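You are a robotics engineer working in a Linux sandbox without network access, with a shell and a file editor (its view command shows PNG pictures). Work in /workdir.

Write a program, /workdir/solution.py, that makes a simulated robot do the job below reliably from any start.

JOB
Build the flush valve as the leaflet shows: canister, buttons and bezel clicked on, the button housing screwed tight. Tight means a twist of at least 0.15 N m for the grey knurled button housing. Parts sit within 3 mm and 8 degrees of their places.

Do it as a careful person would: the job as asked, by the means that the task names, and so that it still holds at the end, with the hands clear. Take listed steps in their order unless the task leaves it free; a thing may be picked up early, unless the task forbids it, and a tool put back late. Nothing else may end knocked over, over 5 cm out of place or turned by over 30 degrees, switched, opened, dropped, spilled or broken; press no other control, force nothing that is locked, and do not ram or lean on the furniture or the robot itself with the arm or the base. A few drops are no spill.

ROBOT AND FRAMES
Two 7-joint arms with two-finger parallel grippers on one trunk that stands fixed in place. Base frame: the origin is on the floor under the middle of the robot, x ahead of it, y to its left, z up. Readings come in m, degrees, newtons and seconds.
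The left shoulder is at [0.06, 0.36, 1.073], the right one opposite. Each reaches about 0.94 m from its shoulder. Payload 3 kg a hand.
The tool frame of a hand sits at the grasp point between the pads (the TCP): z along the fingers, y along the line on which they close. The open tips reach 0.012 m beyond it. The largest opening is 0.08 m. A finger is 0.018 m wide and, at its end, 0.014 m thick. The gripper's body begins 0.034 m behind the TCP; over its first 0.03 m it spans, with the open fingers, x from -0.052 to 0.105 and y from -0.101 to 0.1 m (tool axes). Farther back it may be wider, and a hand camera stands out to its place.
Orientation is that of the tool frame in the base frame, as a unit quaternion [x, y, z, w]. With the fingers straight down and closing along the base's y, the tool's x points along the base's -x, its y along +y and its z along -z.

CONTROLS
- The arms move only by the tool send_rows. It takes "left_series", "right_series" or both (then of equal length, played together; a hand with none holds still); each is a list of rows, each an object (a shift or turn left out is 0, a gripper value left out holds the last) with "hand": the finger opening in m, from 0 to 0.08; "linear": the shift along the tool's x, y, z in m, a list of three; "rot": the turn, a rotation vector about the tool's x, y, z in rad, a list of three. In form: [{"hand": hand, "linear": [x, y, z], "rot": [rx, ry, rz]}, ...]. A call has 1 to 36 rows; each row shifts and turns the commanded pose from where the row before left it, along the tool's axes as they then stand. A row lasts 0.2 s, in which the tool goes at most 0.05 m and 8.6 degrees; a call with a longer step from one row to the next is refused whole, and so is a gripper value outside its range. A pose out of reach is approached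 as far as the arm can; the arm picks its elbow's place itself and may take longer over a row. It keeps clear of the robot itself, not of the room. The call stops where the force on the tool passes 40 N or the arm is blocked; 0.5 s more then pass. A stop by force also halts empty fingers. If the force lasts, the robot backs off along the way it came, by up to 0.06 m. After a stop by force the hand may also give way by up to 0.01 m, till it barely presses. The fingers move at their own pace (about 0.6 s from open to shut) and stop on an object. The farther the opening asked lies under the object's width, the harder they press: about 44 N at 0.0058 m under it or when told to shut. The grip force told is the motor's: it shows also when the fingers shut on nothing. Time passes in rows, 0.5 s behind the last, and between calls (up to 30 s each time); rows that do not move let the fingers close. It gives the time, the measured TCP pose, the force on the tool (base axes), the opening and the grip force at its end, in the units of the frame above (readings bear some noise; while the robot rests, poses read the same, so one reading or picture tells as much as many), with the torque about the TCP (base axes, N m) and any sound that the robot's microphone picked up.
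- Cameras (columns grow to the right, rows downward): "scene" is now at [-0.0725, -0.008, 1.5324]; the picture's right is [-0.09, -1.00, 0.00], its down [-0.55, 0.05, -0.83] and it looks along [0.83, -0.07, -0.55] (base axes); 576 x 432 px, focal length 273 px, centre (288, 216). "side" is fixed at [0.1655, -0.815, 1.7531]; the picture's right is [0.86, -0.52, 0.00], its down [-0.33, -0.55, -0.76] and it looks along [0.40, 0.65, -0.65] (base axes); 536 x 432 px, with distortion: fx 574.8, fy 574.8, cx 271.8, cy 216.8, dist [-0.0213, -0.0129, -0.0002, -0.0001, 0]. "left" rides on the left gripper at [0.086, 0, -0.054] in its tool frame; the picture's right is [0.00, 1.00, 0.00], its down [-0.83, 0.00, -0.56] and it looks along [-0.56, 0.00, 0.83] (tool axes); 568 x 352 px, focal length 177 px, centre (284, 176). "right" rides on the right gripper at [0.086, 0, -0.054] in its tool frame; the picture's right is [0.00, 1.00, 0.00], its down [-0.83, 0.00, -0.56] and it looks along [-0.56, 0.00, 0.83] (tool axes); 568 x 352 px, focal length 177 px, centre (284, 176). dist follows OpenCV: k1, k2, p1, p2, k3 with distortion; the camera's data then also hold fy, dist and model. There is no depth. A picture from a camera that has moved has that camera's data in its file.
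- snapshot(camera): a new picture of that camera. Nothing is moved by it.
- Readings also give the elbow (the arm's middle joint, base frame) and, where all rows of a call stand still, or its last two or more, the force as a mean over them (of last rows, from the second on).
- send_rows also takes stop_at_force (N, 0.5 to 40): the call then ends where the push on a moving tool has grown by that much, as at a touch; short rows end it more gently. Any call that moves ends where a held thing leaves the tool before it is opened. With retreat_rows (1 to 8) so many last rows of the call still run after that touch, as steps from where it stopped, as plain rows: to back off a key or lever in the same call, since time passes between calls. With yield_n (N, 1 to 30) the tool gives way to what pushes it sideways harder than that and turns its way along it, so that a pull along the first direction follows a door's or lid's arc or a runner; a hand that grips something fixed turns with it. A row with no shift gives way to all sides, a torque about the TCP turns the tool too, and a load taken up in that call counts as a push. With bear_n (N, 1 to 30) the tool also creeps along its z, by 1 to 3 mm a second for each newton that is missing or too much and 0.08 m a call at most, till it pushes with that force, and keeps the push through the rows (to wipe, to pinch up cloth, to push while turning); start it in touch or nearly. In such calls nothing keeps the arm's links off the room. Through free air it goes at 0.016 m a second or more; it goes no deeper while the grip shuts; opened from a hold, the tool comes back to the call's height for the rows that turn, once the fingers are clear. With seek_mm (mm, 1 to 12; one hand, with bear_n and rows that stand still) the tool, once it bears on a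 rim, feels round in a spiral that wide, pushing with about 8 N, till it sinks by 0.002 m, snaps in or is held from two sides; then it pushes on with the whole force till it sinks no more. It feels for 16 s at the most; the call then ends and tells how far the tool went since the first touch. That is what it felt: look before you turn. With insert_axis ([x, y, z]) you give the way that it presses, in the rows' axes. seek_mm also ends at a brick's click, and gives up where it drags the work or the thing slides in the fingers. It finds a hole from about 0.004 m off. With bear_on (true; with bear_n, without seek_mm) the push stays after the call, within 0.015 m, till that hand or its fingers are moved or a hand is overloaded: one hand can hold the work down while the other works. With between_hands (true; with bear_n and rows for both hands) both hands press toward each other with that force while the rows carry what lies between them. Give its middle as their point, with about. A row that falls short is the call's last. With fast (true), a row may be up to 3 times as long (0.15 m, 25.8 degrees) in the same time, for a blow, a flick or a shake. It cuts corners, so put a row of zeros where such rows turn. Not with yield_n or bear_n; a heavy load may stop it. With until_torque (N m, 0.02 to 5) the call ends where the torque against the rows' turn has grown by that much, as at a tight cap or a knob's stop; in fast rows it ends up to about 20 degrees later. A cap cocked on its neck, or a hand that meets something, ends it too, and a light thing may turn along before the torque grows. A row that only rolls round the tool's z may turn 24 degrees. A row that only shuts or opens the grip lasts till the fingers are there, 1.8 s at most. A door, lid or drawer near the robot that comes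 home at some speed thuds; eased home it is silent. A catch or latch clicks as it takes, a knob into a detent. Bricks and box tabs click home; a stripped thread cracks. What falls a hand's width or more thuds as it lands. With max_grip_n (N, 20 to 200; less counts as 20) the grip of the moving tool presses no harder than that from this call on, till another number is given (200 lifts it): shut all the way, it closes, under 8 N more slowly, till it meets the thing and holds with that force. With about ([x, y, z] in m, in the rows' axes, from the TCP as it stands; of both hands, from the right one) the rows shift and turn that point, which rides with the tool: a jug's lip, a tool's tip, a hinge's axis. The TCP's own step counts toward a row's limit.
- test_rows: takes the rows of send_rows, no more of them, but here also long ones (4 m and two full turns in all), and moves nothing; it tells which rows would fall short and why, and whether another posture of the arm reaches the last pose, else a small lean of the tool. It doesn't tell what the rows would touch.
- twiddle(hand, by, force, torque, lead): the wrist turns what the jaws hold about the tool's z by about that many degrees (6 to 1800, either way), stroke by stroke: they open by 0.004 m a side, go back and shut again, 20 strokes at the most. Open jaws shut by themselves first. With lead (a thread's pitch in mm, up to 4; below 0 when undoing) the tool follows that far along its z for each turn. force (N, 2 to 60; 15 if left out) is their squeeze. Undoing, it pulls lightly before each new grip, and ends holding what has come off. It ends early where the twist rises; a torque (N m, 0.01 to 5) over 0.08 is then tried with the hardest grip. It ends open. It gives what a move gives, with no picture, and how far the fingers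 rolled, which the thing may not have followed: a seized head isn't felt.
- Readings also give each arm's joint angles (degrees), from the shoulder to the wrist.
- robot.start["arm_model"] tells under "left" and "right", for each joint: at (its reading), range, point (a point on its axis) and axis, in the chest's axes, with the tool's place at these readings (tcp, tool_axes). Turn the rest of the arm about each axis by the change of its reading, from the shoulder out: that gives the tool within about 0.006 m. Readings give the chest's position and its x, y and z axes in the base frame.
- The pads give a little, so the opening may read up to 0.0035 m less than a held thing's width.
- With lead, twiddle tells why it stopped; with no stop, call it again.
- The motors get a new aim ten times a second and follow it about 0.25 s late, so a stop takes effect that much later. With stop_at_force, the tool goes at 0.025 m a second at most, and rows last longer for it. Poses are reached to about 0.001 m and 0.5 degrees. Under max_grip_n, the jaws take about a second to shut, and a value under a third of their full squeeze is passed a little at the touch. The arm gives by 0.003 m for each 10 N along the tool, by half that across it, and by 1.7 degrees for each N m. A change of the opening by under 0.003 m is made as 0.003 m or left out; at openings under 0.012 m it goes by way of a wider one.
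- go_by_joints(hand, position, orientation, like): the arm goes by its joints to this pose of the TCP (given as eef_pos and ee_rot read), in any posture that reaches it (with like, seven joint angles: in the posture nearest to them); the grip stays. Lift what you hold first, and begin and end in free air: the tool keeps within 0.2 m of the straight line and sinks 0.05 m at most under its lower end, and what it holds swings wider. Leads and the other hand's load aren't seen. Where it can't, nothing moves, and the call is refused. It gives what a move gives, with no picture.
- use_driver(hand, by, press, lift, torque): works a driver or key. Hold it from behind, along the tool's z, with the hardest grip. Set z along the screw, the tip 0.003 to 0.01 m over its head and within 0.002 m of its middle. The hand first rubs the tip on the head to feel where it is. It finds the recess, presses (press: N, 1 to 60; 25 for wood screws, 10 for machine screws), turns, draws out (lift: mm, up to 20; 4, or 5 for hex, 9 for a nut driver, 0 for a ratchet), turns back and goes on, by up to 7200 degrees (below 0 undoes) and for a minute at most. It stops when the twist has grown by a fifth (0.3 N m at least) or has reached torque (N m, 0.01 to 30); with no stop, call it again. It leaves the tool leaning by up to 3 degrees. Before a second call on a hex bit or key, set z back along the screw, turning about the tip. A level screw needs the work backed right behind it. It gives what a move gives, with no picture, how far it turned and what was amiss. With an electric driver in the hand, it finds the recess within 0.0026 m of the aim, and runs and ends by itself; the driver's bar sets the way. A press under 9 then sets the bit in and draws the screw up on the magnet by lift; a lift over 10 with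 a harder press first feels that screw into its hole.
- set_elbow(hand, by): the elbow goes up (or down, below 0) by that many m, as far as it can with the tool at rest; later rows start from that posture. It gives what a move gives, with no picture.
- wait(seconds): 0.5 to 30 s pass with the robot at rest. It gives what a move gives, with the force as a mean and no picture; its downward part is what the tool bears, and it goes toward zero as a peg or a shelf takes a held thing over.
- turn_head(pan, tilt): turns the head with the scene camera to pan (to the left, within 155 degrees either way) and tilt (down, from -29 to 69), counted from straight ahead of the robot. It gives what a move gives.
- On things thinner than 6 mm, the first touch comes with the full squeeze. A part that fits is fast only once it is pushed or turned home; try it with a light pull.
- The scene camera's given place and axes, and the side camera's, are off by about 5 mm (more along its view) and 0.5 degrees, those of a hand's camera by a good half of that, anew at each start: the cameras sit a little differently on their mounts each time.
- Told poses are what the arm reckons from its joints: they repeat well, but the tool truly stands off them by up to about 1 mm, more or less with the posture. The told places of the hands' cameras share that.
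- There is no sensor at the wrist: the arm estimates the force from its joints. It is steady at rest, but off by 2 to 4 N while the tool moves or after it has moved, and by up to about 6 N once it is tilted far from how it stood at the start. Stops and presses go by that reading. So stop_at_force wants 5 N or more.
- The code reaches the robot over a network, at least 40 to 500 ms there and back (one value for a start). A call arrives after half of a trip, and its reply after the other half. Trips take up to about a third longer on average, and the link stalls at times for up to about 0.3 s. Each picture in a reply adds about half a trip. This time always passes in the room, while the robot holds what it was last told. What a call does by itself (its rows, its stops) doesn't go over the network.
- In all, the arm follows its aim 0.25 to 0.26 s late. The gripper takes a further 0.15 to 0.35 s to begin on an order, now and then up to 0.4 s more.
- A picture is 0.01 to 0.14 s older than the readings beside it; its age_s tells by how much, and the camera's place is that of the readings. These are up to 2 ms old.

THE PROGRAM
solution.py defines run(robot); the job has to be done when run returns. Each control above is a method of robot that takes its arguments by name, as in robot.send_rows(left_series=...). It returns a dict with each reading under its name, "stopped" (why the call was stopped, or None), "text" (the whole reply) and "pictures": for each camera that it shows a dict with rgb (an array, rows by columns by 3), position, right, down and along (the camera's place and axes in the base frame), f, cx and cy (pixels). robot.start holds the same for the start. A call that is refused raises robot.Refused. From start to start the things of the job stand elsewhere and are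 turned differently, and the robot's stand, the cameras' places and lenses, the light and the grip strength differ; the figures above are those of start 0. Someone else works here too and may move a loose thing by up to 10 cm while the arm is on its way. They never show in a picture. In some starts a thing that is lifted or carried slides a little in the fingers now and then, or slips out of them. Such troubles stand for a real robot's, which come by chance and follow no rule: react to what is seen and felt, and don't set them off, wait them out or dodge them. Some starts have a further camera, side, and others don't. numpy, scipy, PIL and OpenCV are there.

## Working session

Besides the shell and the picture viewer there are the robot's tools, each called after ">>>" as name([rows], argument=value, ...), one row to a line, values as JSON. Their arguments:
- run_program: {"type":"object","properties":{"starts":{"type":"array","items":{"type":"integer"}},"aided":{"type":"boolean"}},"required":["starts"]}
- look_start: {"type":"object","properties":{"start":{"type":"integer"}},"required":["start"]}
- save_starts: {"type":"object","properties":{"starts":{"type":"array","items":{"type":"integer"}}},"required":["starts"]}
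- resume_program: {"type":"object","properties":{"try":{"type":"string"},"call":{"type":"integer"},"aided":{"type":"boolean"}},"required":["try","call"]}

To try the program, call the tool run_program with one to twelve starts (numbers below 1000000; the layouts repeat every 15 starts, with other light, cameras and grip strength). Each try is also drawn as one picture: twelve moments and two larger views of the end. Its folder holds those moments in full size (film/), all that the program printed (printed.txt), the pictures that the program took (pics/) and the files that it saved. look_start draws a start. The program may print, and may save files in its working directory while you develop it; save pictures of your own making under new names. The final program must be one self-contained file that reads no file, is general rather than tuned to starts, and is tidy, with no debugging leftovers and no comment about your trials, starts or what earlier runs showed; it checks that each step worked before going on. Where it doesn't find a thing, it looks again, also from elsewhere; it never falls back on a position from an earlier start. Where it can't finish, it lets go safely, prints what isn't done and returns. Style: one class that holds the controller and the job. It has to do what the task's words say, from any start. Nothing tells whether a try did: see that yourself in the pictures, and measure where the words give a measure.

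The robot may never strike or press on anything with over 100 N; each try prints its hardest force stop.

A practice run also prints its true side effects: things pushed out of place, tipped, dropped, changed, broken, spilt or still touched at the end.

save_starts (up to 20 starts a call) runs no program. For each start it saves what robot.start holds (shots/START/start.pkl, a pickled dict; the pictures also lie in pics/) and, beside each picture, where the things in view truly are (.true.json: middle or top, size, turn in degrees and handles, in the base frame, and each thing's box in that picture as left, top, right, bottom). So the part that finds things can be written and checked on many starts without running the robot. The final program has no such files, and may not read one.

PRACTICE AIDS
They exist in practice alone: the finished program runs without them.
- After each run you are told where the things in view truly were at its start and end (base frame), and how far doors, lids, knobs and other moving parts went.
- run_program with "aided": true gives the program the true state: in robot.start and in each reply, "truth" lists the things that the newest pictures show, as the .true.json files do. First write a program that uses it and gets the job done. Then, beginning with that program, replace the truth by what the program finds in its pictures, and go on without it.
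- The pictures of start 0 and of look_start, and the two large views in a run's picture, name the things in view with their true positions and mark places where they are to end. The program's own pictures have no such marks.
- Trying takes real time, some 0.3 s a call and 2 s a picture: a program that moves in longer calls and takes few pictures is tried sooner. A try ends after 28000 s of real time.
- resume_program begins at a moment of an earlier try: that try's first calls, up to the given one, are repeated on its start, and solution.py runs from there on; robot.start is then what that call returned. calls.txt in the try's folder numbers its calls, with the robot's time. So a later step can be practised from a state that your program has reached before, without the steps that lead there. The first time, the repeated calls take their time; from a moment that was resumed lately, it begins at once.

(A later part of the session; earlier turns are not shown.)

```bash
cd /workdir && cat src/b_robot.py
```

```text
class Trouble(Exception):
    """A step did not work."""


class ValveBuilder:
    def __init__(self, robot):
        self.robot = robot
        self.reading = dict(robot.start)
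        self.snaps = self.pops = 0
        self.aim = {hand: self.read_pose(hand) for hand in HANDS}
        self.offset = {hand: np.zeros(3) for hand in HANDS}
        self.mount = {hand: pose(CAMERA_PLACE, CAMERA_AXES) for hand in HANDS}
        self.held = {hand: None for hand in HANDS}
        self.world = {}
        self.leaflet = None
        self.built = []

    # ------------------------------------------------------------------ moving

    def call(self, control, **arguments):
        reply = getattr(self.robot, control)(**arguments)
        self.reading.update(reply)
        heard = reply.get('heard') or ''
        self.snaps, self.pops = self.snaps + heard.count('snap'), self.pops + heard.count('pop')
        return reply

    def read_pose(self, hand):
        R = Rotation.from_quat(self.reading[hand + '_ee_rot']).as_matrix()
        return pose(self.reading[hand + '_eef_pos'], R)

    def tool(self, hand):
        """The measured tool pose, in the frame that this hand's camera reports in."""
        return shifted(self.read_pose(hand), self.offset[hand])

    def opening(self, hand):
        return self.reading[hand + '_gripper_width']

    def push(self, hand):
        """The upward force on the tool."""
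        return self.reading[hand + '_contact_force'][2]

    def path(self, hand, start, goal, step):
        """Evenly spaced poses from start to goal, the wrist going round the way that it can."""
        first, last = heading_of(hand, start), heading_of(hand, goal)
        lean = yawed(-first) @ start[:3, :3]
        swing = Rotation.from_matrix(yawed(-last) @ goal[:3, :3] @ lean.T).as_rotvec()
        shift = goal[:3, 3] - start[:3, 3]
        angle = np.hypot(last - first, np.degrees(np.linalg.norm(swing)))
        count = int(max(1, np.ceil(np.linalg.norm(shift) / step), np.ceil(angle / 8)))
        return [pose(start[:3, 3] + s * shift, yawed(first + s * (last - first)) @ turn(s * swing) @ lean)
                for s in np.arange(1, count + 1) / count]

    def move(self, hand, *goals, step=0.04, opening=None, rest=1, **options):
        """Takes the tool through the goals on straight lines. Returns why it stopped, or None."""
        poses = [self.aim[hand]]
        for goal in goals:
            poses += self.path(hand, poses[-1], shifted(goal, -self.offset[hand]), step)
            poses += poses[-1:]
        poses = poses[:-1] + poses[-1:] * rest
        rows = []
        for before, after in zip(poses, poses[1:]):
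            change = invert(before) @ after
            rows.append({'linear': change[:3, 3].tolist(),
                         'rot': Rotation.from_matrix(change[:3, :3]).as_rotvec().tolist()})
        if opening is not None:
            rows[0]['hand'] = float(opening)
        for first in range(0, len(rows), 36):
            stopped = self.call('send_rows', **{hand + '_series': rows[first:first + 36]}, **options)['stopped']
            if stopped:
                self.aim[hand] = self.read_pose(hand)
                return stopped
        miss = invert(poses[-1]) @ self.read_pose(hand)
        shift, swing = miss[:3, 3], Rotation.from_matrix(miss[:3, :3]).as_rotvec()
        size = np.linalg.norm(shift) + 0.1 * np.linalg.norm(swing)
        trust = 0.5 if size < 0.0015 else 1.0
        self.aim[hand] = poses[-1] @ pose(trust * shift, turn(trust * swing))
        return 'it fell short' if size > 0.012 else None

    def go(self, hand, *goals, **options):
        """A move through free air."""
        stopped = self.move(hand, *goals, **options)
        if stopped:
            raise Trouble(f'the {hand} arm stopped: {stopped}')

    def aimed(self, hand):
        return shifted(self.aim[hand], self.offset[hand])

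    def set_fingers(self, hand, opening, **options):
        self.call('send_rows', **{hand + '_series': [{'hand': float(np.clip(opening, 0, 0.08))}, {}, {}]}, **options)

    def clearance(self, points, skip=()):
        """The least gap between these points and the known things, each as a column on the table."""
        gap = 1.0
        for name, T in self.world.items():
            if name in skip or np.linalg.norm(points[:, :2] - T[:2, 3], axis=1).min() > 0.15:
                continue
            for x, y, r, foot, top in CYLINDERS[name]:
                if r > 0:
                    ends = apply(T, [[x, y, foot], [x, y, top]])
                    for end in ends[1:] if tilt_of(T) < 10 else np.linspace(*ends, 6) + UP * r:
                        side = np.linalg.norm(points[:, :2] - end[:2], axis=1) - r
                        over = points[:, 2] - end[2]
                        apart = np.hypot(np.maximum(side, 0), np.maximum(over, 0))
                        gap = min(gap, np.where(apart > 0, apart, np.maximum(side, over)).min())
        if self.leaflet is not None:
            q = apply(invert(self.leaflet), points)
            gap = min(gap, np.maximum.reduce([np.abs(q[:, 1]) - 0.24, 0.342 * q[:, 2] - 0.94 * q[:, 0],
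                                              q[:, 2] - 0.265]).min() - 0.008)
        return gap

    def bulk(self, hand, opening=None):
        """Points of the gripper and of what it holds, in the tool frame."""
        points = gripper_points(self.opening(hand) if opening is None else opening)
        held = self.held[hand]
        return np.vstack([points, apply(held.pose, hull_points(held.name))]) if held else points

    def travel(self, hand, goal, opening=None, rest=1):
        """Goes to the goal by way of a height that clears everything between."""
        start = self.aimed(hand)
        points = self.bulk(hand) if opening is None else np.vstack([self.bulk(hand), self.bulk(hand, opening)])

        def free(a, b, margin):
            return all(self.clearance(apply(T, points)) > margin for T in self.path(hand, a, b, 0.015))

        ends = min(self.clearance(apply(T, points)) for T in (start, goal))
        if ends > 0.004 and free(start, goal, min(0.015, ends - 0.001)):
            return self.go(hand, goal, opening=opening, rest=rest)
        for z in np.arange(max(start[2, 3], goal[2, 3]), 1.15, 0.015):
            over = [shifted(T, UP * (z - T[2, 3])) for T in (start, goal)]
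            if free(*over, 0.015):
                return self.go(hand, *over, goal, opening=opening, rest=rest)
        raise Trouble(f'no free way for the {hand} arm')

    def park(self, hand):
        p = SHOULDER[hand] + [0.48, 0.06 * SENSE[hand], -0.08]
        if np.linalg.norm(self.aimed(hand)[:3, 3] - p) > 0.01:
            self.travel(hand, pose(p, hand_axes(bearing(hand, p))), rest=0)

    # ------------------------------------------------------------------ seeing

    def snap(self, hand):
        picture = self.call('snapshot', camera=hand)['pictures'][hand]
        axes = Rotation.from_matrix(np.array([picture[k] for k in ('right', 'down', 'along')]).T).as_matrix()
        tool = pose(picture['position'], axes) @ invert(pose(CAMERA_PLACE, CAMERA_AXES))
        self.offset[hand] += 0.6 * (tool[:3, 3] - self.tool(hand)[:3, 3])
        view = SimpleNamespace(hand=hand, tool=tool, f=picture['f'], centre=np.array([picture['cx'], picture['cy']]) - 0.5,
                               image=cv2.GaussianBlur(picture['rgb'].astype(np.float32), (0, 0), 0.6))
        view.strength, view.depth = edge_strength(view.image), self.gripper_depth(view, self.opening(hand))
        return view

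    def gripper_depth(self, view, opening):
        """For each pixel, how far the camera can see before the gripper is in the way."""
        rows, columns = view.image.shape[:2]
        rays = grid(np.arange(2, columns, 4), np.arange(2, rows, 4), [view.f]) - [*view.centre, 0]
        depths = np.arange(0.02, 0.14, 0.002)
        hits = np.array([inside_gripper(apply(self.mount[view.hand], rays * d / view.f), opening) for d in depths]).T
        depth = np.where(hits.any(1), depths[hits.argmax(1)], 9).reshape(len(range(2, rows, 4)), -1)
        return cv2.erode(cv2.resize(np.float32(depth), (columns, rows), interpolation=cv2.INTER_NEAREST), None)

    def camera(self, view):
        return view.tool @ self.mount[view.hand]

    def project(self, view, points):
        q = apply(invert(self.camera(view)), points)
        return q[..., :2] / np.maximum(q[..., 2:], 1e-3) * view.f + view.centre

    def in_picture(self, view, points):
        """Which points are in the picture and not behind the gripper."""
        pixels = self.project(view, points)
        size = np.array(view.depth.shape[::-1])
        at = np.clip(pixels, 0, size - 1).round().astype(int)
        camera = self.camera(view)
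        return (np.all((pixels > 4) & (pixels < size - 5), axis=-1)
                & ((points - camera[:3, 3]) @ camera[:3, 2] < view.depth[at[..., 1], at[..., 0]]))

    def in_sight(self, view, points, things):
        """Which points are in the picture with none of the things before them."""
        seen = self.in_picture(view, points)
        rays = self.camera(view)[:3, 3] - points
        length = np.linalg.norm(rays, axis=1, keepdims=True)
        steps = np.r_[np.arange(0.7, 8, 0.9), np.arange(8, 40, 2), np.arange(40, 200, 4)] * MM
        trail = points[:, None] + np.minimum(steps / length, 1)[..., None] * rays[:, None]
        for name, T in things.items():
            middle = apply(T, UP * height_of(name) / 2) - points
            along = np.clip((middle * rays).sum(1, keepdims=True) / length ** 2, 0, 1)
            near = seen & (np.linalg.norm(middle - along * rays, axis=1) < radius_of(name) + height_of(name) / 2)
            if near.any():
                seen[near] = ~inside_part(name, apply(invert(T), trail[near])).any(1)
        return seen

    def things_in(self, view):
        held = self.held[view.hand]
        return {**self.world, held.name: view.tool @ held.pose} if held else dict(self.world)

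    def edges_of(self, view, name, placed):
        """The points and tangents of a placed part's edges that this view shows, in the part's frame."""
        T = placed[name]
        points, tangents = outline(name, apply(invert(T), self.camera(view)[:3, 3]))
        seen = self.in_sight(view, apply(T, points), {**self.things_in(view), **placed})
        return points[seen], tangents[seen]

    def match(self, view, T, edges, window):
        """For each edge point: its place, its miss in pixels, the contrast, and pixels per m of shift."""
        points = apply(T, edges[0])
        pixels = self.project(view, points)
        tangents = self.project(view, apply(T, edges[0] + 1e-4 * edges[1])) - pixels
        normals = tangents[:, ::-1] * [1, -1] / (np.linalg.norm(tangents, axis=1, keepdims=True) + 1e-9)
        miss, contrast = edge_offsets(view.image, pixels, normals, window)
        camera = self.camera(view)
        depth = (points - camera[:3, 3]) @ camera[:3, 2]
        slope = np.c_[normals * view.f, -(normals * (pixels - view.centre)).sum(1)] / depth[:, None]
        return points, miss, contrast, slope @ camera[:3, :3].T

    @staticmethod
    def weights(miss, contrast, window):
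        return np.clip((contrast - 3) / 15, 0, 1) / (1 + (miss / max(0.35, window / 4)) ** 2) ** 2

    def fit(self, things, views, spread, windows=(5, 3, 2, 1.5, 1.5), in_hand=False):
        """Moves the things as one onto their edges in the views; in_hand: poses are in the tool frame.

        spread: how far off they may be along (mm) and about (degrees) the frame's x, y, z.
        Returns their new poses and the share of their edges that were found there."""
        prior = np.diag(1 / (np.array(spread, float) * np.repeat([MM, np.pi / 180], 3) + 1e-7) ** 2)
        frames = [view.tool if in_hand else np.eye(4) for view in views]
        pivot = np.mean([apply(T, UP * height_of(name) / 2) for name, T in things.items()], axis=0)
        motion, moved, edges, found, total = np.zeros(6), things, {}, 0, 0
        for round_, window in enumerate(windows):
            normal, pull, found, total = prior.copy(), -prior @ motion, 0, 0
            for k, (view, frame) in enumerate(zip(views, frames)):
                placed = {name: frame @ T for name, T in moved.items()}
                for name, T in placed.items():
                    if round_ % 2 == 0:
                        edges[k, name] = self.edges_of(view, name, placed)
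                    if len(edges[k, name][0]):
                        points, miss, contrast, slope = self.match(view, T, edges[k, name], window)
                        lever = np.cross(points - apply(frame, pivot + motion[:3]), slope)
                        jacobian = np.c_[slope @ frame[:3, :3], lever @ frame[:3, :3]]
                        weighted = jacobian.T * self.weights(miss, contrast, window)
                        normal, pull = normal + weighted @ jacobian, pull + weighted @ miss
                        found += ((np.abs(miss) < 0.7) & (contrast > 5)).sum()
                        total += len(miss)
            motion += np.linalg.solve(normal, pull)
            change = pose(pivot + motion[:3], turn(motion[3:])) @ pose(-pivot)
            moved = {name: change @ T for name, T in things.items()}
        return moved, found / max(total, 20)

    def calibrate(self, hand, views, names, windows=(4, 3, 2, 1.5, 1.5)):
        """Refines the camera's mount together with the places of the named parts."""
        count = 6 + 3 * len(names)
        prior = np.diag(1 / np.r_[[5 * MM] * 3, [0.008] * 3, [3 * MM, 3 * MM, 0.05] * len(names)] ** 2)
        for window in windows:
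            normal, pull = prior.copy(), np.zeros(count)
            for k, name in enumerate(names):
                T = self.world[name]
                for view in views:
                    edge = self.edges_of(view, name, {name: T})
                    if len(edge[0]):
                        points, miss, contrast, slope = self.match(view, T, edge, window)
                        jacobian = np.zeros((len(miss), count))
                        jacobian[:, :3] = -slope @ view.tool[:3, :3]
                        jacobian[:, 3:6] = -np.cross(points - self.camera(view)[:3, 3], slope) @ view.tool[:3, :3]
                        jacobian[:, 6 + 3 * k:9 + 3 * k] = np.c_[slope[:, :2], np.cross(points - T[:3, 3], slope)[:, 2]]
                        weighted = jacobian.T * self.weights(miss, contrast, window)
                        normal, pull = normal + weighted @ jacobian, pull + weighted @ miss
            change = np.linalg.solve(normal, pull)
            mount = self.mount[hand]
            self.mount[hand] = pose(mount[:3, 3] + change[:3], turn(change[3:6]) @ mount[:3, :3])
            for name, (dx, dy, angle) in zip(names, change[6:].reshape(-1, 3)):
                T = self.world[name]
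                self.world[name] = pose(T[:3, 3] + [dx, dy, 0], turn(UP * angle) @ T[:3, :3])
```

```bash
cd /workdir && cat src/b_search.py
```

```text
    # ------------------------------------------------------------------ finding

    def edge_field(self, view, plane):
        """The picture's edges laid on a level map, as doubled angles, and the weight of each cell."""
        corner = apply(invert(self.camera(view)), plane[0, 0])
        lens = np.array([[view.f, 0, view.centre[0]], [0, view.f, view.centre[1]], [0, 0, 1]])
        warp = lens @ np.c_[self.camera(view)[:2, :3].T * CELL, corner]
        flat, strength, depth = (
            cv2.warpPerspective(layer, warp, plane.shape[1::-1], flags=cv2.INTER_LINEAR | cv2.WARP_INVERSE_MAP)
            for layer in (view.image, view.strength, view.depth))
        gx, gy = (cv2.Sobel(flat, -1, *order) for order in ((1, 0), (0, 1)))
        cosine, sine = (cv2.transform(layer, np.ones((1, 3))) for layer in (gx * gx - gy * gy, 2 * gx * gy))
        weight = self.nearness(view, plane) * cv2.erode(np.float32(depth > 1), None)
        strength *= weight / (np.hypot(cosine, sine) + 1e-6)
        return cosine * strength, sine * strength, weight

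    def nearness(self, view, points):
        """A weight that falls off with the distance from the camera."""
        rays = np.float32(points - self.camera(view)[:3, 3])
        return np.clip((0.45 - np.sqrt(np.einsum('...i,...i', rays, rays))) / 0.2, 0, 1)

    def colours_at(self, views, points):
        """The log colours that the views show at rows of points, and their weights."""
        logs = np.log([10 + cv2.remap(view.image, np.float32(self.project(view, points)), None, cv2.INTER_LINEAR)
                       for view in views])
        weights = np.array([self.nearness(view, points) * self.in_picture(view, points) for view in views])
        return logs @ np.float32([[1, 0, 1 / 3], [-1, -1, 1 / 3], [0, 1, 1 / 3]]), weights

    def circle_peaks(self, name, foot, views, ground):
        """The poses on the ground, raised by foot, at which the views show something like a part's top rims."""
        rims = np.array([c for c, shape in zip(CYLINDERS[name], SHAPES[name]) if 't' in shape[-1]])
        shares = np.sqrt(np.abs(rims[:, 2])) / np.sqrt(np.abs(rims[:, 2])).sum()
        yaws = np.arange(0, STEPS[name].symmetry or 1, 10)
        scores, seen = np.zeros((len(yaws), *ground.shape[:2]), np.float32), 0.5
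        for view in views:
            fields, supports = {top: self.edge_field(view, ground + UP * (foot + top)) for top in set(rims[:, 4])}, []
            for (x, y, r, _, top), share in zip(rims, shares):
                support, weight = ring_support(fields[top], abs(r))
                supports.append(support * float(share))
                seen = seen + weight * share
            for score, yaw in zip(scores, yaws):
                steps = -np.round(rims[:, :2] @ yawed(yaw)[:2, :2].T / CELL).astype(int)
                score += cv2.dilate(sum(np.roll(s, tuple(by), (1, 0)) for s, by in zip(supports, steps)), None)
        best = cv2.GaussianBlur(scores.max(0) / seen, (0, 0), 1)
        peaks = np.argwhere((best == cv2.dilate(best, np.ones((7, 7)))) & (best > 0.1))
        return [(best[i, j], pose(ground[i, j] + UP * foot, yawed(yaws[scores[:, i, j].argmax()])))
                for i, j in sorted(peaks, key=lambda peak: -best[tuple(peak)])[:100]]

    def search(self, names, views, middle, size):
        """Candidates (score, name, pose) for upright parts within size of a place on the table."""
        ground = table_cells(middle, size, size)
        colours, weights = self.colours_at(views, table_cells(middle, 0.25, 0.25)[::5, ::5])
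        table = np.median(colours[weights > 0.2], axis=0)
        candidates = []
        for name in names:
            peaks = sum((self.circle_peaks(name, foot * MM, views, ground)
                         for foot in (0, *ON_BOARD.get(name, ())[1:])), [])
            if peaks:
                colours, weights = self.colours_at(views, np.array([apply(T, core_points(name)) for _, T in peaks]))
                alike = np.exp(-(((colours - table - COLOURS[name]) / [0.45, 0.45, 1.0]) ** 2).sum(-1))
                alike = (alike * weights).sum((0, 2)) / (weights.sum((0, 2)) + 1)
                unusual = [name in ON_BOARD and T[2, 3] < TABLE + 0.004 for _, T in peaks]
                candidates += [(score * np.sqrt(share) * (0.7 if odd else 1), name, T)
                               for (score, T), share, odd in zip(peaks, alike, unusual)]
        return sorted(candidates, key=lambda candidate: -candidate[0])

    @staticmethod
    def assign(names, candidates, taken):
        """The best poses for the named parts at which none overlaps another or one of the things taken."""
        options = [(0.0, {})]
        for name in names:
            free = [(score, T) for score, part, T in candidates if part == name and score > 0.15 and apart(name, T, taken)]
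            options += [(total + score, {**chosen, name: T}) for total, chosen in options for score, T in free[:8]
                        if apart(name, T, chosen)]
            options = sorted(options, key=lambda option: -option[0])[:60]
        return options[0][1]

    def find_leaflet(self, views):
        """The middle of the leaflet's lower front edge, with x pointing behind it."""
        ground = table_cells((0.98, 0), 0.2, 0.5)
        cosine, sine, weight = sum(np.array(self.edge_field(view, ground)) for view in views)
        x, y = np.meshgrid(np.arange(-0.12, 0.121, CELL), np.arange(-0.22, 0.221, CELL))
        options = []
        for yaw in np.radians(np.arange(-30, 31, 1.5)):
            across, along = x * np.cos(yaw) + y * np.sin(yaw), y * np.cos(yaw) - x * np.sin(yaw)
            line = np.float32(np.exp(-(across / 0.004) ** 2) * (np.abs(along) < 0.21))
            field = (cosine * np.cos(2 * yaw) + sine * np.sin(2 * yaw)) / (weight + 0.3)
            support = cv2.filter2D(field, -1, line / line.sum(), borderType=cv2.BORDER_CONSTANT)
            options.append((support.max(), pose(ground.reshape(-1, 3)[support.argmax()], turn(UP * yaw))))
        self.log('leaflet', max(o[0] for o in options))
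        return max(options, key=lambda option: option[0])[1]

    def find_board(self):
        """The board's pose, from the parts that stand on it."""
        names = [name for name in ON_BOARD if name in self.world and self.world[name][2, 3] > TABLE + 0.004]
        if len(names) > 1:
            along, middle = np.polyfit([ON_BOARD[name][0] * MM for name in names],
                                       [self.world[name][:2, 3] for name in names], 1)
            self.world['board'] = pose([*middle, TABLE], turn(UP * np.arctan2(along[1], along[0])))

    def survey_views(self, hand, rise):
        """Pictures of this hand's half of the table, the wrist going round on two spots."""
        views = []
        for x, y, z, rolls in ((0.62, 0.28, 0.205, [0]), (0.67, 0.18, 0.18, [-180, -90, 0, 90]),
                               (0.76, 0.1, 0.19, [10]), (0.79, 0.27, 0.2, [90, 0, -90, -180])):
            p = np.array([x - rise, y * SENSE[hand], TABLE + z + rise])
            for roll in rolls:
                self.travel(hand, pose(p, hand_axes(bearing(hand, p) + SENSE[hand] * roll)), 0.08, rest=2)
                views.append(self.snap(hand))
        self.park(hand)
        return views

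    def survey(self, names, rise=0.0):
        """Looks over the whole table for the named parts and trues up the cameras on them."""
        for hand in HANDS:
            self.park(hand)
        views = {hand: self.survey_views(hand, rise) for hand in HANDS}
        for windows in ((8, 6, 4, 3, 2), (4, 3, 2, 1.5, 1.5)):
            candidates = sum((self.search(names, views[hand], (0.75, 0.19 * SENSE[hand]), 0.29) for hand in HANDS), [])
            self.world = {name: T for name, T in self.world.items() if name not in names}
            found = self.assign(names, sorted(candidates, key=lambda candidate: -candidate[0]), self.world)
            self.world.update(found)
            self.report(candidates, found)
            for hand in HANDS:
                self.calibrate(hand, views[hand], [name for name, T in found.items() if T[1, 3] * SENSE[hand] > -0.05], windows)
        if 'board' not in self.world:
            self.find_board()
        self.leaflet = self.find_leaflet(views['left'] + views['right'])

    def find_again(self, hand, name, near):
        """Looks for a part round about where it was last, and then over the whole table."""
        self.world.pop(name, None)
        p, views = np.array([min(near[0] + 0.02, 0.8), near[1], TABLE + 0.19]), []
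        p[:2] += (SHOULDER[hand] - p)[:2] * max(1 - 0.74 / np.linalg.norm((SHOULDER[hand] - p)[:2]), 0)
        for roll in (0, 90, -90, -180):
            T = pose(p, hand_axes(bearing(hand, p) + SENSE[hand] * roll))
            while self.clearance(apply(T, self.bulk(hand, 0.08))) < 0.012 and T[2, 3] < TABLE + 0.24:
                T = shifted(T, UP * 0.01)
            self.travel(hand, T, 0.08, rest=2)
            views.append(self.snap(hand))
        candidates = self.search([name], views, near, 0.15)
        self.world.update(self.assign([name], candidates, self.world))
        self.report(candidates, self.world)
        if name not in self.world:
            self.survey([name], rise=0.04)
```

```bash
cd /workdir && cat src/c_job.py
```

```text
    # ------------------------------------------------------------------ planning

    def goal(self, name):
        """Where a part is to go, judging by the part that takes it."""
        step = STEPS[name]
        mate = self.world[step.mate]
        yaw = yaw_of(mate)
        if step.mate == 'canister':
            along = self.world['pipe'][:3, 3] + self.world['pipe'][:3, 2] * 0.11 - mate[:3, 3]
            yaw = np.degrees(np.arctan2(along[1], along[0])) + THREAD_TURN * (name == 'housing')
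        return pose(mate[:3, 3], yawed(yaw)) @ pose(np.array(step.place) * MM)

    def rate(self, hand, T, points, skip, rise, slack=0.0):
        """How good a tool pose is (below 0: no good), and how far within slack it must be raised to be free."""
        roll = wrist_roll(hand, T)
        reach = min(spare_reach(hand, shifted(T, UP * z)) for z in (0, rise)) - 0.01
        points, raised = apply(T, points), 0.0
        if reach < 0 or not -195 < roll < 105 or points[:, 2].min() < TABLE + 0.001:
            return -1.0, 0.0
        while (gap := self.clearance(points + UP * raised, skip) - 0.002) < 0:
            raised += max(-gap, 0.001)
            if raised > slack:
                return -1.0, 0.0
        lean = 180 - tilt_of(T)
        return (3 + min(gap / 0.02, 1) + min(reach / 0.03, 1) - abs(roll) * (1 + lean / 5) / 900
                - lean / 100 - raised / 0.05), raised

    def plan(self, name, goal, entry):
        """The best hand and tool poses to take a part where it stands and to let go of it at the goal."""
        step, T = STEPS[name], self.world[name]
        points = gripper_points(step.width * MM + PLAY)
        slack = 0 if step.click or name == 'housing' else max(entry - 0.008, 0)
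        plans = []
        for hand, pitch in product(HANDS, range(0, 56, 5)):
            tips = 0.012 * np.cos(np.radians(pitch)) + 0.009 * np.sin(np.radians(pitch))
            height = max(step.grip * MM, step.floor * MM + tips + 0.0025)
            here, there = T[:3, 3] + UP * height, goal[:3, 3] + UP * height
            rolls = SENSE[hand] * (np.arange(-190, 101, 10) if pitch == 0 else np.arange(-90, 91, 10))
            headings = yaw_of(T) + np.array([0, 180]) if name == 'brace' else bearing(hand, here) + rolls
            picks = [pose(here, hand_axes(heading, pitch)) for heading in headings]
            picks = sorted(((self.rate(hand, P, points, [name], 0.05)[0], P) for P in picks), key=lambda p: -p[0])
            for first, P in picks if step.symmetry else picks[:1]:
                if first > 0:
                    turns = (yaw_of(goal) - yaw_of(T) + np.arange(0, 360, step.symmetry) if step.symmetry
                             else bearing(hand, there) + rolls - heading_of(hand, P))
                    for Q in (pose(there, yawed(by) @ P[:3, :3]) for by in turns):
                        second, drop = self.rate(hand, Q, points, [name], entry + 0.02, slack)
                        if second > 0:
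                            plans.append(SimpleNamespace(score=first + second, hand=hand, pick=P, place=Q, drop=drop))
        if not plans:
            raise Trouble(f'no arm can take the {name} to its place')
        return max(plans, key=lambda plan: plan.score)

    # ------------------------------------------------------------------ handling

    def look(self, hand, hover, opening=None):
        """Pictures from both sides of the hover pose, where there is room, and then from that pose."""
        views = []
        first = np.sign(hover[:3, 1] @ (self.aimed(hand) - hover)[:3, 3]) or 1
        for side in (first, -first):
            for shift, rise in ((0.045, 0.01), (0.03, 0.01), (0.045, 0.04), (0.03, 0.04)):
                T = shifted(hover, hover[:3, 1] * side * shift + UP * rise)
                if spare_reach(hand, T) > 0.006 and self.clearance(apply(T, self.bulk(hand, opening))) > 0.008:
                    self.travel(hand, T, opening, rest=2)
                    views.append(self.snap(hand))
                    break
        self.travel(hand, hover, opening, rest=2)
        return views + [self.snap(hand)]

    def settle(self, hand, goal, point):
        """Comes down on the goal, and again until a point that rides with the tool is well over its mark."""
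        for attempt in range(4):
            self.go(hand, *[shifted(goal, UP * 0.005)][:attempt], goal, step=0.005, rest=2)
            miss = apply(self.tool(hand), point) - apply(goal, point)
            self.log('   settle', miss * 1000)
            if np.linalg.norm(miss[:2]) < (0.3 + 0.1 * attempt) * MM:
                break

    def measure(self, guesses, views, spread):
        """Measures things that stand as one, from the best guess. Their known height trues up the camera."""
        guess, (found, share) = max(((guess, self.fit(guess, views, spread)) for guess in guesses), key=lambda g: g[1][1])
        name = next(iter(found))
        if share < 0.28:
            raise Trouble(f'the {name} is not where it was')
        sink = UP * (guess[name] - found[name])[2, 3]
        self.world.update({name: shifted(T, sink) for name, T in found.items()})
        self.mount[views[0].hand] = shifted(self.mount[views[0].hand], sink @ views[0].tool[:3, :3])

    def measure_loose(self, name, views):
        before = self.world[name]
        others = [T for score, _, T in self.search([name], views, before[:3, 3], 0.06)[:2]
                  if score > 0.2 and apart(name, T, self.world) and np.linalg.norm((T - before)[:3, 3]) > 0.002]
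        lean = 1.5 if name in ('pipe', 'green rod', 'blue rod') else 0
        self.measure([{name: T} for T in [before] + others], views, (3, 3, 1, lean, lean, 10))
        if np.linalg.norm((self.world[name] - before)[:3, 3]) > 0.012:
            raise Trouble(f'the {name} has been moved')

    def measure_valve(self, mate, views):
        """Measures the valve as a whole, and then the part of it that matters now."""
        self.measure([{name: self.world[name] for name in self.built}], views, (3, 3, 1, 0, 0, 4))
        names = self.built[self.built.index(mate):] if mate == 'housing' else [mate]
        if names != self.built:
            self.world.update(self.fit({name: self.world[name] for name in names}, views, (1, 1, 0.5, 0, 0, 3),
                                       windows=(3, 2, 1.5, 1.5))[0])

    def measure_held(self, hand, views):
        held = self.held[hand]
        found, share = self.fit({held.name: held.pose}, views, (0.6, 1, 0.5, 0.5, 0.7, 0.7), in_hand=True)
        held.pose = found[held.name]

    def grasp(self, hand, name, pick):
        """Looks at a part from close by and shuts the fingers on it."""
        width = STEPS[name].width * MM
        grip = invert(self.world[name]) @ pick
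        hover = shifted(pick, UP * (height_of(name) - grip[2, 3] + 0.028))
        views = self.look(hand, hover, width + PLAY)
        if name in self.built:
            self.measure_valve(name, views)
        else:
            self.measure_loose(name, views)
        pick = self.world[name] @ grip
        self.go(hand, shifted(pick, UP * (hover[2, 3] - pick[2, 3] - 0.008)), rest=0)
        if self.move(hand, shifted(pick, UP * 0.004), step=0.005, rest=0, stop_at_force=12):
            raise Trouble(f'the fingers met something on their way down to the {name}')
        self.settle(hand, pick, np.zeros(3))
        self.set_fingers(hand, 0)
        self.log('grip', self.opening(hand) * 1000, self.reading[hand + '_grasp_force'], self.reading[hand + '_contact_force'])
        if abs(self.opening(hand) + 0.001 - width) > 0.003:
            raise Trouble(f'the fingers did not shut on the {name}')
        inside = invert(self.tool(hand)) @ self.world.pop(name)
        inside[1, 3] = -inside[1, :3] @ grip[:3, 3]
        self.held[hand] = SimpleNamespace(name=name, pose=inside)

    def release(self, hand):
        """Opens the fingers and draws them up clear of everything under them."""
        name = self.held[hand].name
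        T = self.tool(hand) @ self.held[hand].pose
        self.set_fingers(hand, STEPS[name].width * MM + PLAY)
        self.held[hand], self.world[name] = None, T
        rise = 0.02
        while self.clearance(apply(shifted(self.aimed(hand), UP * rise), self.bulk(hand, 0))) < 0.012:
            rise += 0.005
        self.go(hand, shifted(self.aimed(hand), UP * rise), step=0.015, rest=2)

    def carrying_pose(self, plan, goal, rise):
        """The tool pose that has the held part upright, this far over the goal."""
        held = self.held[plan.hand]
        yaw, symmetry = yaw_of(plan.place @ held.pose), STEPS[held.name].symmetry
        if symmetry:
            yaw += wrap(yaw_of(goal) - yaw, symmetry)
        return pose(goal[:3, 3] + UP * rise, yawed(yaw)) @ invert(held.pose)

    def level(self, hand, goal):
        """How far the held part's foot is over the goal."""
        return (self.tool(hand) @ self.held[hand].pose)[2, 3] - goal[2, 3]

    def state_of(self, hand, goal):
        T = self.tool(hand) @ self.held[hand].pose
        return (T[:3, 3] - goal[:3, 3]) * 1000, '%.2f' % tilt_of(T), self.reading[hand + '_contact_force'], self.opening(hand) * 1000

    def insert(self, name, plan):
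        """Threads the held part on, as far as its place or as the fingers can follow it."""
        hand, step = plan.hand, STEPS[name]
        for _ in range(3):
            views = self.look(hand, self.carrying_pose(plan, self.goal(name), step.entry * MM + 0.012))
            self.measure_valve(step.mate, views)
            self.measure_held(hand, views)
            goal, level = self.goal(name), step.entry * MM
            for nudge in NUDGES:
                line = shifted(goal, nudge)
                self.settle(hand, self.carrying_pose(plan, line, level + 0.0025), self.held[hand].pose[:3, 3])
                end = plan.drop or -0.003
                stopped = self.move(hand, self.carrying_pose(plan, line, max(level - 0.007, end)),
                                    step=step.push / 6000, stop_at_force=step.push)
                self.log('entry', bool(stopped), *self.state_of(hand, goal))
                if not stopped and level - 0.007 > end:
                    stopped = self.move(hand, self.carrying_pose(plan, line, end), step=0.003, stop_at_force=step.push)
                    self.log('down', bool(stopped), *self.state_of(hand, goal))
                level = self.level(hand, goal)
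                if level < plan.drop + 0.003:
                    return
            self.go(hand, self.carrying_pose(plan, goal, step.entry * MM + 0.012), step=0.01)
        raise Trouble(f'the {name} does not go on')

    def press(self, hand, force):
        """Presses down until that force; the way slants inward by as much as the arm bends outward."""
        inward = yawed(bearing(hand, self.aimed(hand)[:3, 3])) @ [-0.1, 0, -1]
        self.move(hand, shifted(self.aimed(hand), inward * 0.025), step=0.002, stop_at_force=force)

    def click(self, hand, name, before):
        """Presses the held part down, harder each time, until it has snapped on."""
        first = STEPS[name].click
        for force in np.linspace(first, min(first + 14, 35), 3):
            if self.snaps == before:
                self.press(hand, force)
                self.log('click', force, *self.state_of(hand, self.goal(name)))
        if self.snaps == before:
            raise Trouble(f'the {name} did not click')

    def twist(self, hand, degrees, press, centre, **options):
        """Turns the held housing clockwise while pressing on it, keeping the tool over the centre."""
        T, count = self.tool(hand), int(np.ceil(degrees / 8))
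        back = (centre - T[:3, 3] + np.array(self.reading[hand + '_contact_force']) * 0.0001) * [0.6, 0.6, 0]
        rows = [{'rot': [0, 0, float(np.radians(degrees / count))]} for _ in range(count)] + [{}] * 3
        rows[0]['linear'] = (back @ T[:3, :3]).tolist()
        self.call('send_rows', **{hand + '_series': rows}, bear_n=press, **options)
        self.aim[hand] = shifted(self.read_pose(hand), -UP * self.push(hand) * 0.00055)
        self.log('twist %.0f' % degrees, (self.tool(hand)[:3, 3] - centre) * 1000, 'roll %.0f' % wrist_roll(hand, self.tool(hand)),
                 self.reading[hand + '_contact_force'], self.reading[hand + '_moment'])
        return heading_of(hand, T) - heading_of(hand, self.tool(hand))

    def unload(self, hand):
        for _ in range(3):
            if self.push(hand) > 4:
                T = self.tool(hand)
                self.aim[hand] = shifted(self.read_pose(hand), -UP * self.push(hand) * 0.00055)
                self.move(hand, T, rest=2)

    def screw(self, hand):
        """Runs the held housing down its thread, stroke by stroke, until it takes a twist of TIGHT."""
        turned, twists, centre = 0.0, [], self.tool(hand)[:3, 3]
        while np.mean(twists[-3:] or [0]) < TIGHT or len(twists) < 3:
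            if turned > THREAD_TURN + 400:
                raise Trouble('the housing does not get tight')
            room = 145 + SENSE[hand] * (wrist_roll(hand, self.tool(hand)) + 45)
            if room < 10 or tilt_of(self.tool(hand)) < 178:
                self.unload(hand)
                self.release(hand)
                p = apply(self.world['housing'], UP * 0.0375)
                self.grasp(hand, 'housing', pose(p, hand_axes(bearing(hand, p) + 145 - 45 * SENSE[hand])))
                self.tr('housing', 'canister', 'seat')
                centre = self.tool(hand)[:3, 3]
            elif turned < THREAD_TURN - 40:
                turned += self.twist(hand, min(room, 100, THREAD_TURN - 35 - turned), 8, centre, until_torque=0.45)
            else:
                turned += self.twist(hand, 2 if max(twists[-2:] or [0]) > 0.22 else 4, 26, centre)
                twists.append(self.reading[hand + '_moment'][2])
        self.log('turned', turned)
        self.unload(hand)

    def check(self, hand, name):
        """Makes sure by eye that a part has ended in its place."""
        found, share = self.fit({name: self.world[name]}, [self.snap(hand)], (1, 1, 1.5, 0, 0, 3))
        self.tr(name)

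    def put_on(self, name, plan):
        step, hand = STEPS[name], plan.hand
        self.log('=====', name, hand, 'pitch %.0f rolls %.0f %.0f drop %.0f' % (180 - tilt_of(plan.pick), wrist_roll(hand, plan.pick), wrist_roll(hand, plan.place), plan.drop * 1000))
        self.park(HANDS[hand == 'left'])
        self.grasp(hand, name, plan.pick)
        self.go(hand, shifted(self.aimed(hand), UP * 0.04), step=0.015)
        snaps = self.snaps
        self.insert(name, plan)
        if step.click:
            self.click(hand, name, snaps)
        self.built.append(name)
        if name == 'housing':
            self.screw(hand)
        self.release(hand)
        if name != 'housing':
            self.world[name] = self.goal(name)
        self.check(hand, name)

    def add(self, name):
        """Does one step of the leaflet, and starts it anew where it goes wrong."""
        for _ in range(5):
            plan = self.plan(name, self.goal(name), STEPS[name].entry * MM)
            hand = plan.hand
            try:
                return self.put_on(name, plan)
            except Trouble as trouble:
                self.log('note', trouble)
                if name in self.built or (self.held[hand] and 'left the tool' not in str(trouble)):
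                    raise
                near = self.tool(hand)[:3, 3]
                self.checkpoint('trouble')
                self.held[hand] = None
                self.set_fingers(hand, STEPS[name].width * MM + PLAY)
                self.snap(hand)
                self.tr(name)
                self.go(hand, shifted(self.aimed(hand), UP * 0.03))
                self.find_again(hand, name, near)
                self.tr(name)
                if name not in self.world:
                    raise Trouble(f'the {name} is not to be found')
        raise Trouble(f'the {name} could not be put on')

    def set_down(self, plan, goal):
        hand = plan.hand
        self.travel(hand, self.carrying_pose(plan, goal, 0.005))
        self.move(hand, self.carrying_pose(plan, goal, -0.003), step=0.002, stop_at_force=7)
        self.release(hand)

    def draw_seat_near(self):
        """Shifts the seat a little if one of the arms would have to stretch over it."""
        def stretch(T):
            return max(np.linalg.norm((T[:3, 3] - SHOULDER[hand])[:2]) for hand in HANDS)

        def room(T):
            others = np.array([W[:2, 3] for name, W in self.world.items() if name != 'seat'])
            return min(np.linalg.norm(others - apply(T, [x, 0, 0])[:2], axis=1).min() for x in (0, 0.058))

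        seat = self.world['seat']
        places = [shifted(seat, by) for by in grid(np.arange(-8, 1), np.arange(-8, 9), [0]) * 0.005
                  if np.linalg.norm(by) <= 0.04]
        places = [T for T in places if room(T) >= min(room(seat), 0.078) and self.clearance(
            apply(T, hull_points('seat')) * [1, 1, 0] + UP * TABLE, ['seat']) > 0.015]
        best = min(places + [seat], key=lambda T: max(stretch(T), 0.755) + 0.1 * np.linalg.norm(T - seat))
        if stretch(seat) > 0.775 and stretch(seat) - stretch(best) > 0.01:
            plan = self.plan('seat', best, 0)
            self.log('===== seat', plan.hand, (best - seat)[:3, 3] * 1000)
            self.grasp(plan.hand, 'seat', plan.pick)
            self.go(plan.hand, shifted(self.aimed(plan.hand), UP * 0.005), step=0.003)
            self.set_down(plan, best)
```

```bash
cd /workdir && cat src/dev.py src/x4.py sm.py off.py
```

```text
# ---------------------------------------------------------------- development harness
import pickle, time, zlib, base64, traceback
np.set_printoptions(precision=2, suppress=True, linewidth=170)
NAMES={'valve seat':'seat','red seal washer':'washer','black piston tube':'tube','yellow float':'float','steel weight ring':'ring','white overflow pipe':'pipe','orange pipe brace':'brace','blue push rod':'blue rod','green push rod':'green rod','blue valve canister':'canister','grey knurled button housing':'housing','large flush button':'large button','small flush button':'small button','chrome button bezel':'bezel','valve parts board':'board'}
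def true_poses(truth):
    out={}
    for t in truth or []:
        if t['name'] in NAMES:
            n=NAMES[t['name']]; R=yawed(t['yaw']); p=np.array([*t['centre'][:2],t['foot_top_z'][0]])
            if n=='seat': p-=R@[0.015,0,0]
            out[n]=pose(p,R)
    return out
def ps(T): return '%s yaw %.1f tilt %.2f'%(T[:3,3]*1000,yaw_of(T),tilt_of(T))
class Dev(ValveBuilder):
    def __init__(s,robot):
        s.last_plan=None; s.ncall=0; s.trace=[]; s.tiles=[]; s.truth={}; s.views=[]
        super().__init__(robot); s.truth.update(true_poses(robot.start.get('truth')))
    def log(s,*a):
        with open('log.txt','a') as f: print('[%d %.0fs]'%(s.ncall,s.reading['clock']),*a,file=f)
    def call(s,control,**kw):
        rep=super().call(control,**kw); s.ncall+=1
        new=true_poses(rep.get('truth')); busy=[h.name for h in s.held.values() if h]+s.built
        for n,T in new.items():
            if n in s.truth and n not in busy and np.linalg.norm((T-s.truth[n])[:3,3])>.004: s.log('note moved',n,(T-s.truth[n])[:3,3]*1000,'yaw %.0f'%wrap(yaw_of(T)-yaw_of(s.truth[n])))
        s.truth.update(new)
        s.trace.append((s.ncall,control,{k:(v if 'series' not in k else len(v)) for k,v in kw.items()},rep['text'],rep.get('truth')))
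        known=('left_mean force','right_mean force','stopped','text','clock','truth','pictures','taken','chest position','chest axes','head pan, tilt')
        extra={k:v for k,v in rep.items() if k not in known and not any(k.endswith(e) for e in('_eef_pos','_ee_rot','_contact_force','_moment','_gripper_width','_grasp_force','_joint angles','_elbow',"z of"))}
        extra={k:v for k,v in extra.items() if not k.startswith('stopped')}
        if extra or rep['stopped']: s.log('  >>',(rep['stopped'] or '')[:70],extra or '')
        return rep
    def snap(s,hand):
        v=super().snap(hand); v.n=s.ncall
        s.views.append(dict(n=v.n,hand=hand,tool=v.tool,f=v.f,opening=s.opening(hand),centre=v.centre,mount=s.mount[hand].copy(),world=dict(s.world),held=None if not s.held[hand] else (s.held[hand].name,s.held[hand].pose.copy()),truth=dict(s.truth)))
        return v
    def fit(s,things,views,spread,*a,**kw):
        out=super().fit(things,views,spread,*a,**kw)
        s.trace.append((s.ncall,'fit',dict(things=things,views=[v.n for v in views],spread=spread,a=a,kw=kw,out=out,world=dict(s.world),mount=dict(s.mount),held={h:x and (x.name,x.pose.copy()) for h,x in s.held.items()}),'',None))
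        n=list(things)[0]; A,B=things[n],out[0][n]
        s.log('    fit',list(things),'H' if kw.get('in_hand') else '',len(views),'d',(B-A)[:3,3]*1000,'r',np.degrees(Rotation.from_matrix(B[:3,:3]@A[:3,:3].T).as_rotvec()),'share %.2f'%out[1])
        return out
    def state(s): return {k:getattr(s,k) for k in('aim','offset','mount','held','world','leaflet','built','truth','snaps','pops','ncall')}
    def checkpoint(s,tag):
        pickle.dump(s.state(),open('state_%d.pkl'%s.ncall,'wb')); s.log('== checkpoint',tag)
    def restore(s,blob):
        for k,v in pickle.loads(base64.b64decode(blob)).items(): setattr(s,k,v)
    def dump(s):
        pickle.dump(dict(trace=s.trace,views=s.views),open('trace.pkl','wb'))
    def report(s,C,found):
        out=[]
        for n in STEPS:
            c=sorted([(sc,T) for sc,m,T in C if m==n],key=lambda o:-o[0])
            if not c: continue
            if n not in found: out.append(n[:4]+' MISSING %.0f'%(100*c[0][0])); continue
            sc=[x for x,T in c if T is found[n]][0]; riv=[x for x,T in c if np.linalg.norm((T-found[n])[:2,3])>.012 and apart(n,T,found)]
            err=np.linalg.norm((found[n]-s.truth[n])[:3,3])*1000 if n in s.truth else -1
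            out.append('%s %.0f/%.0f'%(n[:4],100*sc,100*(riv or [0])[0])+(' ERR%.0f'%err if err>6 else ''))
        s.log('found',*out)
    def tr(s,*names):
        s.log('truth',*['%s %s;'%(n,ps(s.truth[n])) for n in names if n in s.truth])
def run(robot):
    b=Dev(robot)
    try:
        if 'BLOB' in globals(): b.restore(BLOB)
        else:
            b.survey(list(STEPS)); b.built=['seat']
            for h in HANDS: M=b.mount[h]; b.log('mount',h,(M[:3,3]-CAMERA_PLACE)*1000,np.degrees(Rotation.from_matrix(M[:3,:3]@CAMERA_AXES.T).as_rotvec()))
            b.log('leaflet',ps(b.leaflet)); b.log('err',*['%s %.1f'%(n[:4],1000*np.linalg.norm((T-b.truth[n])[:3,3])) for n,T in b.world.items() if n in b.truth])
            b.checkpoint('survey'); b.draw_seat_near(); b.checkpoint('seat')
        for name in list(STEPS)[len(b.built):]:
            b.add(name); b.checkpoint(name)
        for hand in HANDS: b.park(hand)
        print('done',b.reading['clock'],b.snaps,b.pops)
    except Exception:
        b.log(traceback.format_exc()); print(traceback.format_exc()[-100:])
    b.dump()
"""short summary of a run's log"""
import sys,re,glob
for d in sorted(glob.glob('runs/'+sys.argv[1]+'*')):
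    print('##',d); out=''
    for l in open(d+'/log.txt'):
        l=l.rstrip(); m=re.match(r'\[(\d+) (\d+)s\] +(.*)',l)
        if not m:
            if 'Trouble:' in l or 'Error' in l: out+='\n !!'+l[-120:]
            continue
        n,t,r=m.groups()
        if r.startswith('====='): out+='\n%s/%ss %s'%(n,t,r[6:].replace('pitch ','p').replace('rolls ','').replace('drop ','d'))
        elif r.startswith('entry'): out+=' '+('X' if 'True' in r else 'o')
        elif r.startswith('down'): out+=' v%s'%re.search(r'([-\d.]+) *\]',r).group(1)
        elif r.startswith('click'): out+=' click%s'%r.split()[1]
        elif r.startswith('grip'): out+=' g%.1f'%float(r.split()[1])
        elif r.startswith('turned'): out+=' '+r[:12]
        elif r.startswith('fit'): out+=' '+('h' if ' H ' in r else '')+r[-3:]
        elif r.startswith('note'): out+=' <'+r[5:]+'>'
        elif 'heard' in r: out+=' '+re.search(r"'heard': '(.*?)'",r).group(1).upper()
    print(out[1:])
"""offline helpers"""
import pickle,glob,re,sys,time,json,os
from PIL import Image
def source(extra=()):
    return ''.join(open(f).read() for f in sorted(glob.glob('/workdir/src/[a-c]_*.py')))+open('/workdir/src/dev.py').read()
exec(compile(source(),'all','exec'))
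class Fake:
    def __init__(s): s.start=pickle.load(open('/workdir/shots/0/start.pkl','rb'))
def rundir(run): return run if os.path.isdir(run) else glob.glob(f'/workdir/runs/{run}')[0]
def _B(v):
    b=ValveBuilder(Fake()); b.mount[v.hand]=v.mount; return b
def load(run,sel=None):
    d=rundir(run); D=pickle.load(open(d+'/trace.pkl','rb'))
    files=sorted(f for f in glob.glob(d+'/pics/*.png') if not os.path.basename(f).startswith('000'))
    files.sort(key=lambda f:int(os.path.basename(f).split('_')[0]))
    files=[f for f in files if 'left' in f or 'right' in f][-len(D['views']):]
    V={}
    for v,f in zip(D['views'],files):
        if sel is not None and not sel(len(V),v['n']): continue
        v=SimpleNamespace(**v); v.file=f; v.rgb=np.asarray(Image.open(f).convert('RGB')); v.image=cv2.GaussianBlur(v.rgb.astype(np.float32),(0,0),.6); v.strength=edge_strength(v.image); v.depth=_B(v).gripper_depth(v,v.opening); V[v.n]=v
    return V,D['trace']
def builder(v=None):
    b=ValveBuilder(Fake())
    if v is not None:
        b.mount[v.hand]=v.mount; b.world=dict(v.world); b.held[v.hand]=v.held and SimpleNamespace(name=v.held[0],pose=v.held[1])
    return b
def tile(b,v,things,S=320,label='',pad=24):
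    uv=[b.project(v,apply(T,b.edges_of(v,n,dict(things))[0])) for n,T in things]
    allp=np.vstack([b.project(v,apply(T,hull_points(n))) for n,T in things]); allp=np.clip(allp,0,[568,352])
    mid=(allp.max(0)+allp.min(0))/2; z=S/((allp.max(0)-allp.min(0)).max()+pad)
    A=np.array([[z,0,S/2-z*mid[0]],[0,z,S/2-z*mid[1]]]); im=cv2.warpAffine(v.rgb,A,(S,S),flags=cv2.INTER_CUBIC)
    for k,U in enumerate(uv):
        for u in U: cv2.circle(im,tuple(np.round((u*z+A[:,2])*8).astype(int)),7,[(255,0,255),(0,255,255),(0,255,0)][k%3],-1,cv2.LINE_AA,3)
    cv2.putText(im,'%s %s'%(v.n,label),(2,12),0,.45,(0,255,0)); return im
def sheet(tiles,out='/tmp/a.png',cols=5):
    tiles=list(tiles)
    while len(tiles)%cols: tiles.append(tiles[0]*0)
    Image.fromarray(np.vstack([np.hstack(tiles[i:i+cols]) for i in range(0,len(tiles),cols)])).save(out)
def mstr(M): return '%s %s'%((M[:3,3]-CAMERA_PLACE)*1000,np.degrees(Rotation.from_matrix(M[:3,:3]@CAMERA_AXES.T).as_rotvec()))
def fits(run,sel,cols=5,S=300,out='/tmp/a.png'):
    """tiles of the logged fits for which sel(call,kw) holds"""
    V,tr=load(run); tiles=[]
    for n,c,kw,_,_ in tr:
        if c=='fit' and sel(n,kw):
            for k in kw['views']:
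                v=V[k]; b=builder(v); b.mount=kw['mount']; b.world=kw['world']; h=kw['held'][v.hand]; b.held[v.hand]=h and SimpleNamespace(name=h[0],pose=h[1])
                th=[(nm,v.tool@T if kw['kw'].get('in_hand') else T) for nm,T in kw['out'][0].items()]
                tiles.append(tile(b,v,th,S,label=list(kw['things'])[-1]+' %.2f'%kw['out'][1]))
    sheet(tiles,out,cols)
def crops(run,ns,box=(164,60,404,300),z=1.5,cols=4,out='/tmp/a.png'):
    V,tr=load(run); tiles=[]
    for n in ns:
        im=cv2.resize(V[n].rgb[box[1]:box[3],box[0]:box[2]],None,fx=z,fy=z,interpolation=cv2.INTER_CUBIC); cv2.putText(im,str(n),(2,12),0,.45,(0,255,0)); tiles.append(im)
    sheet(tiles,out,cols)
```

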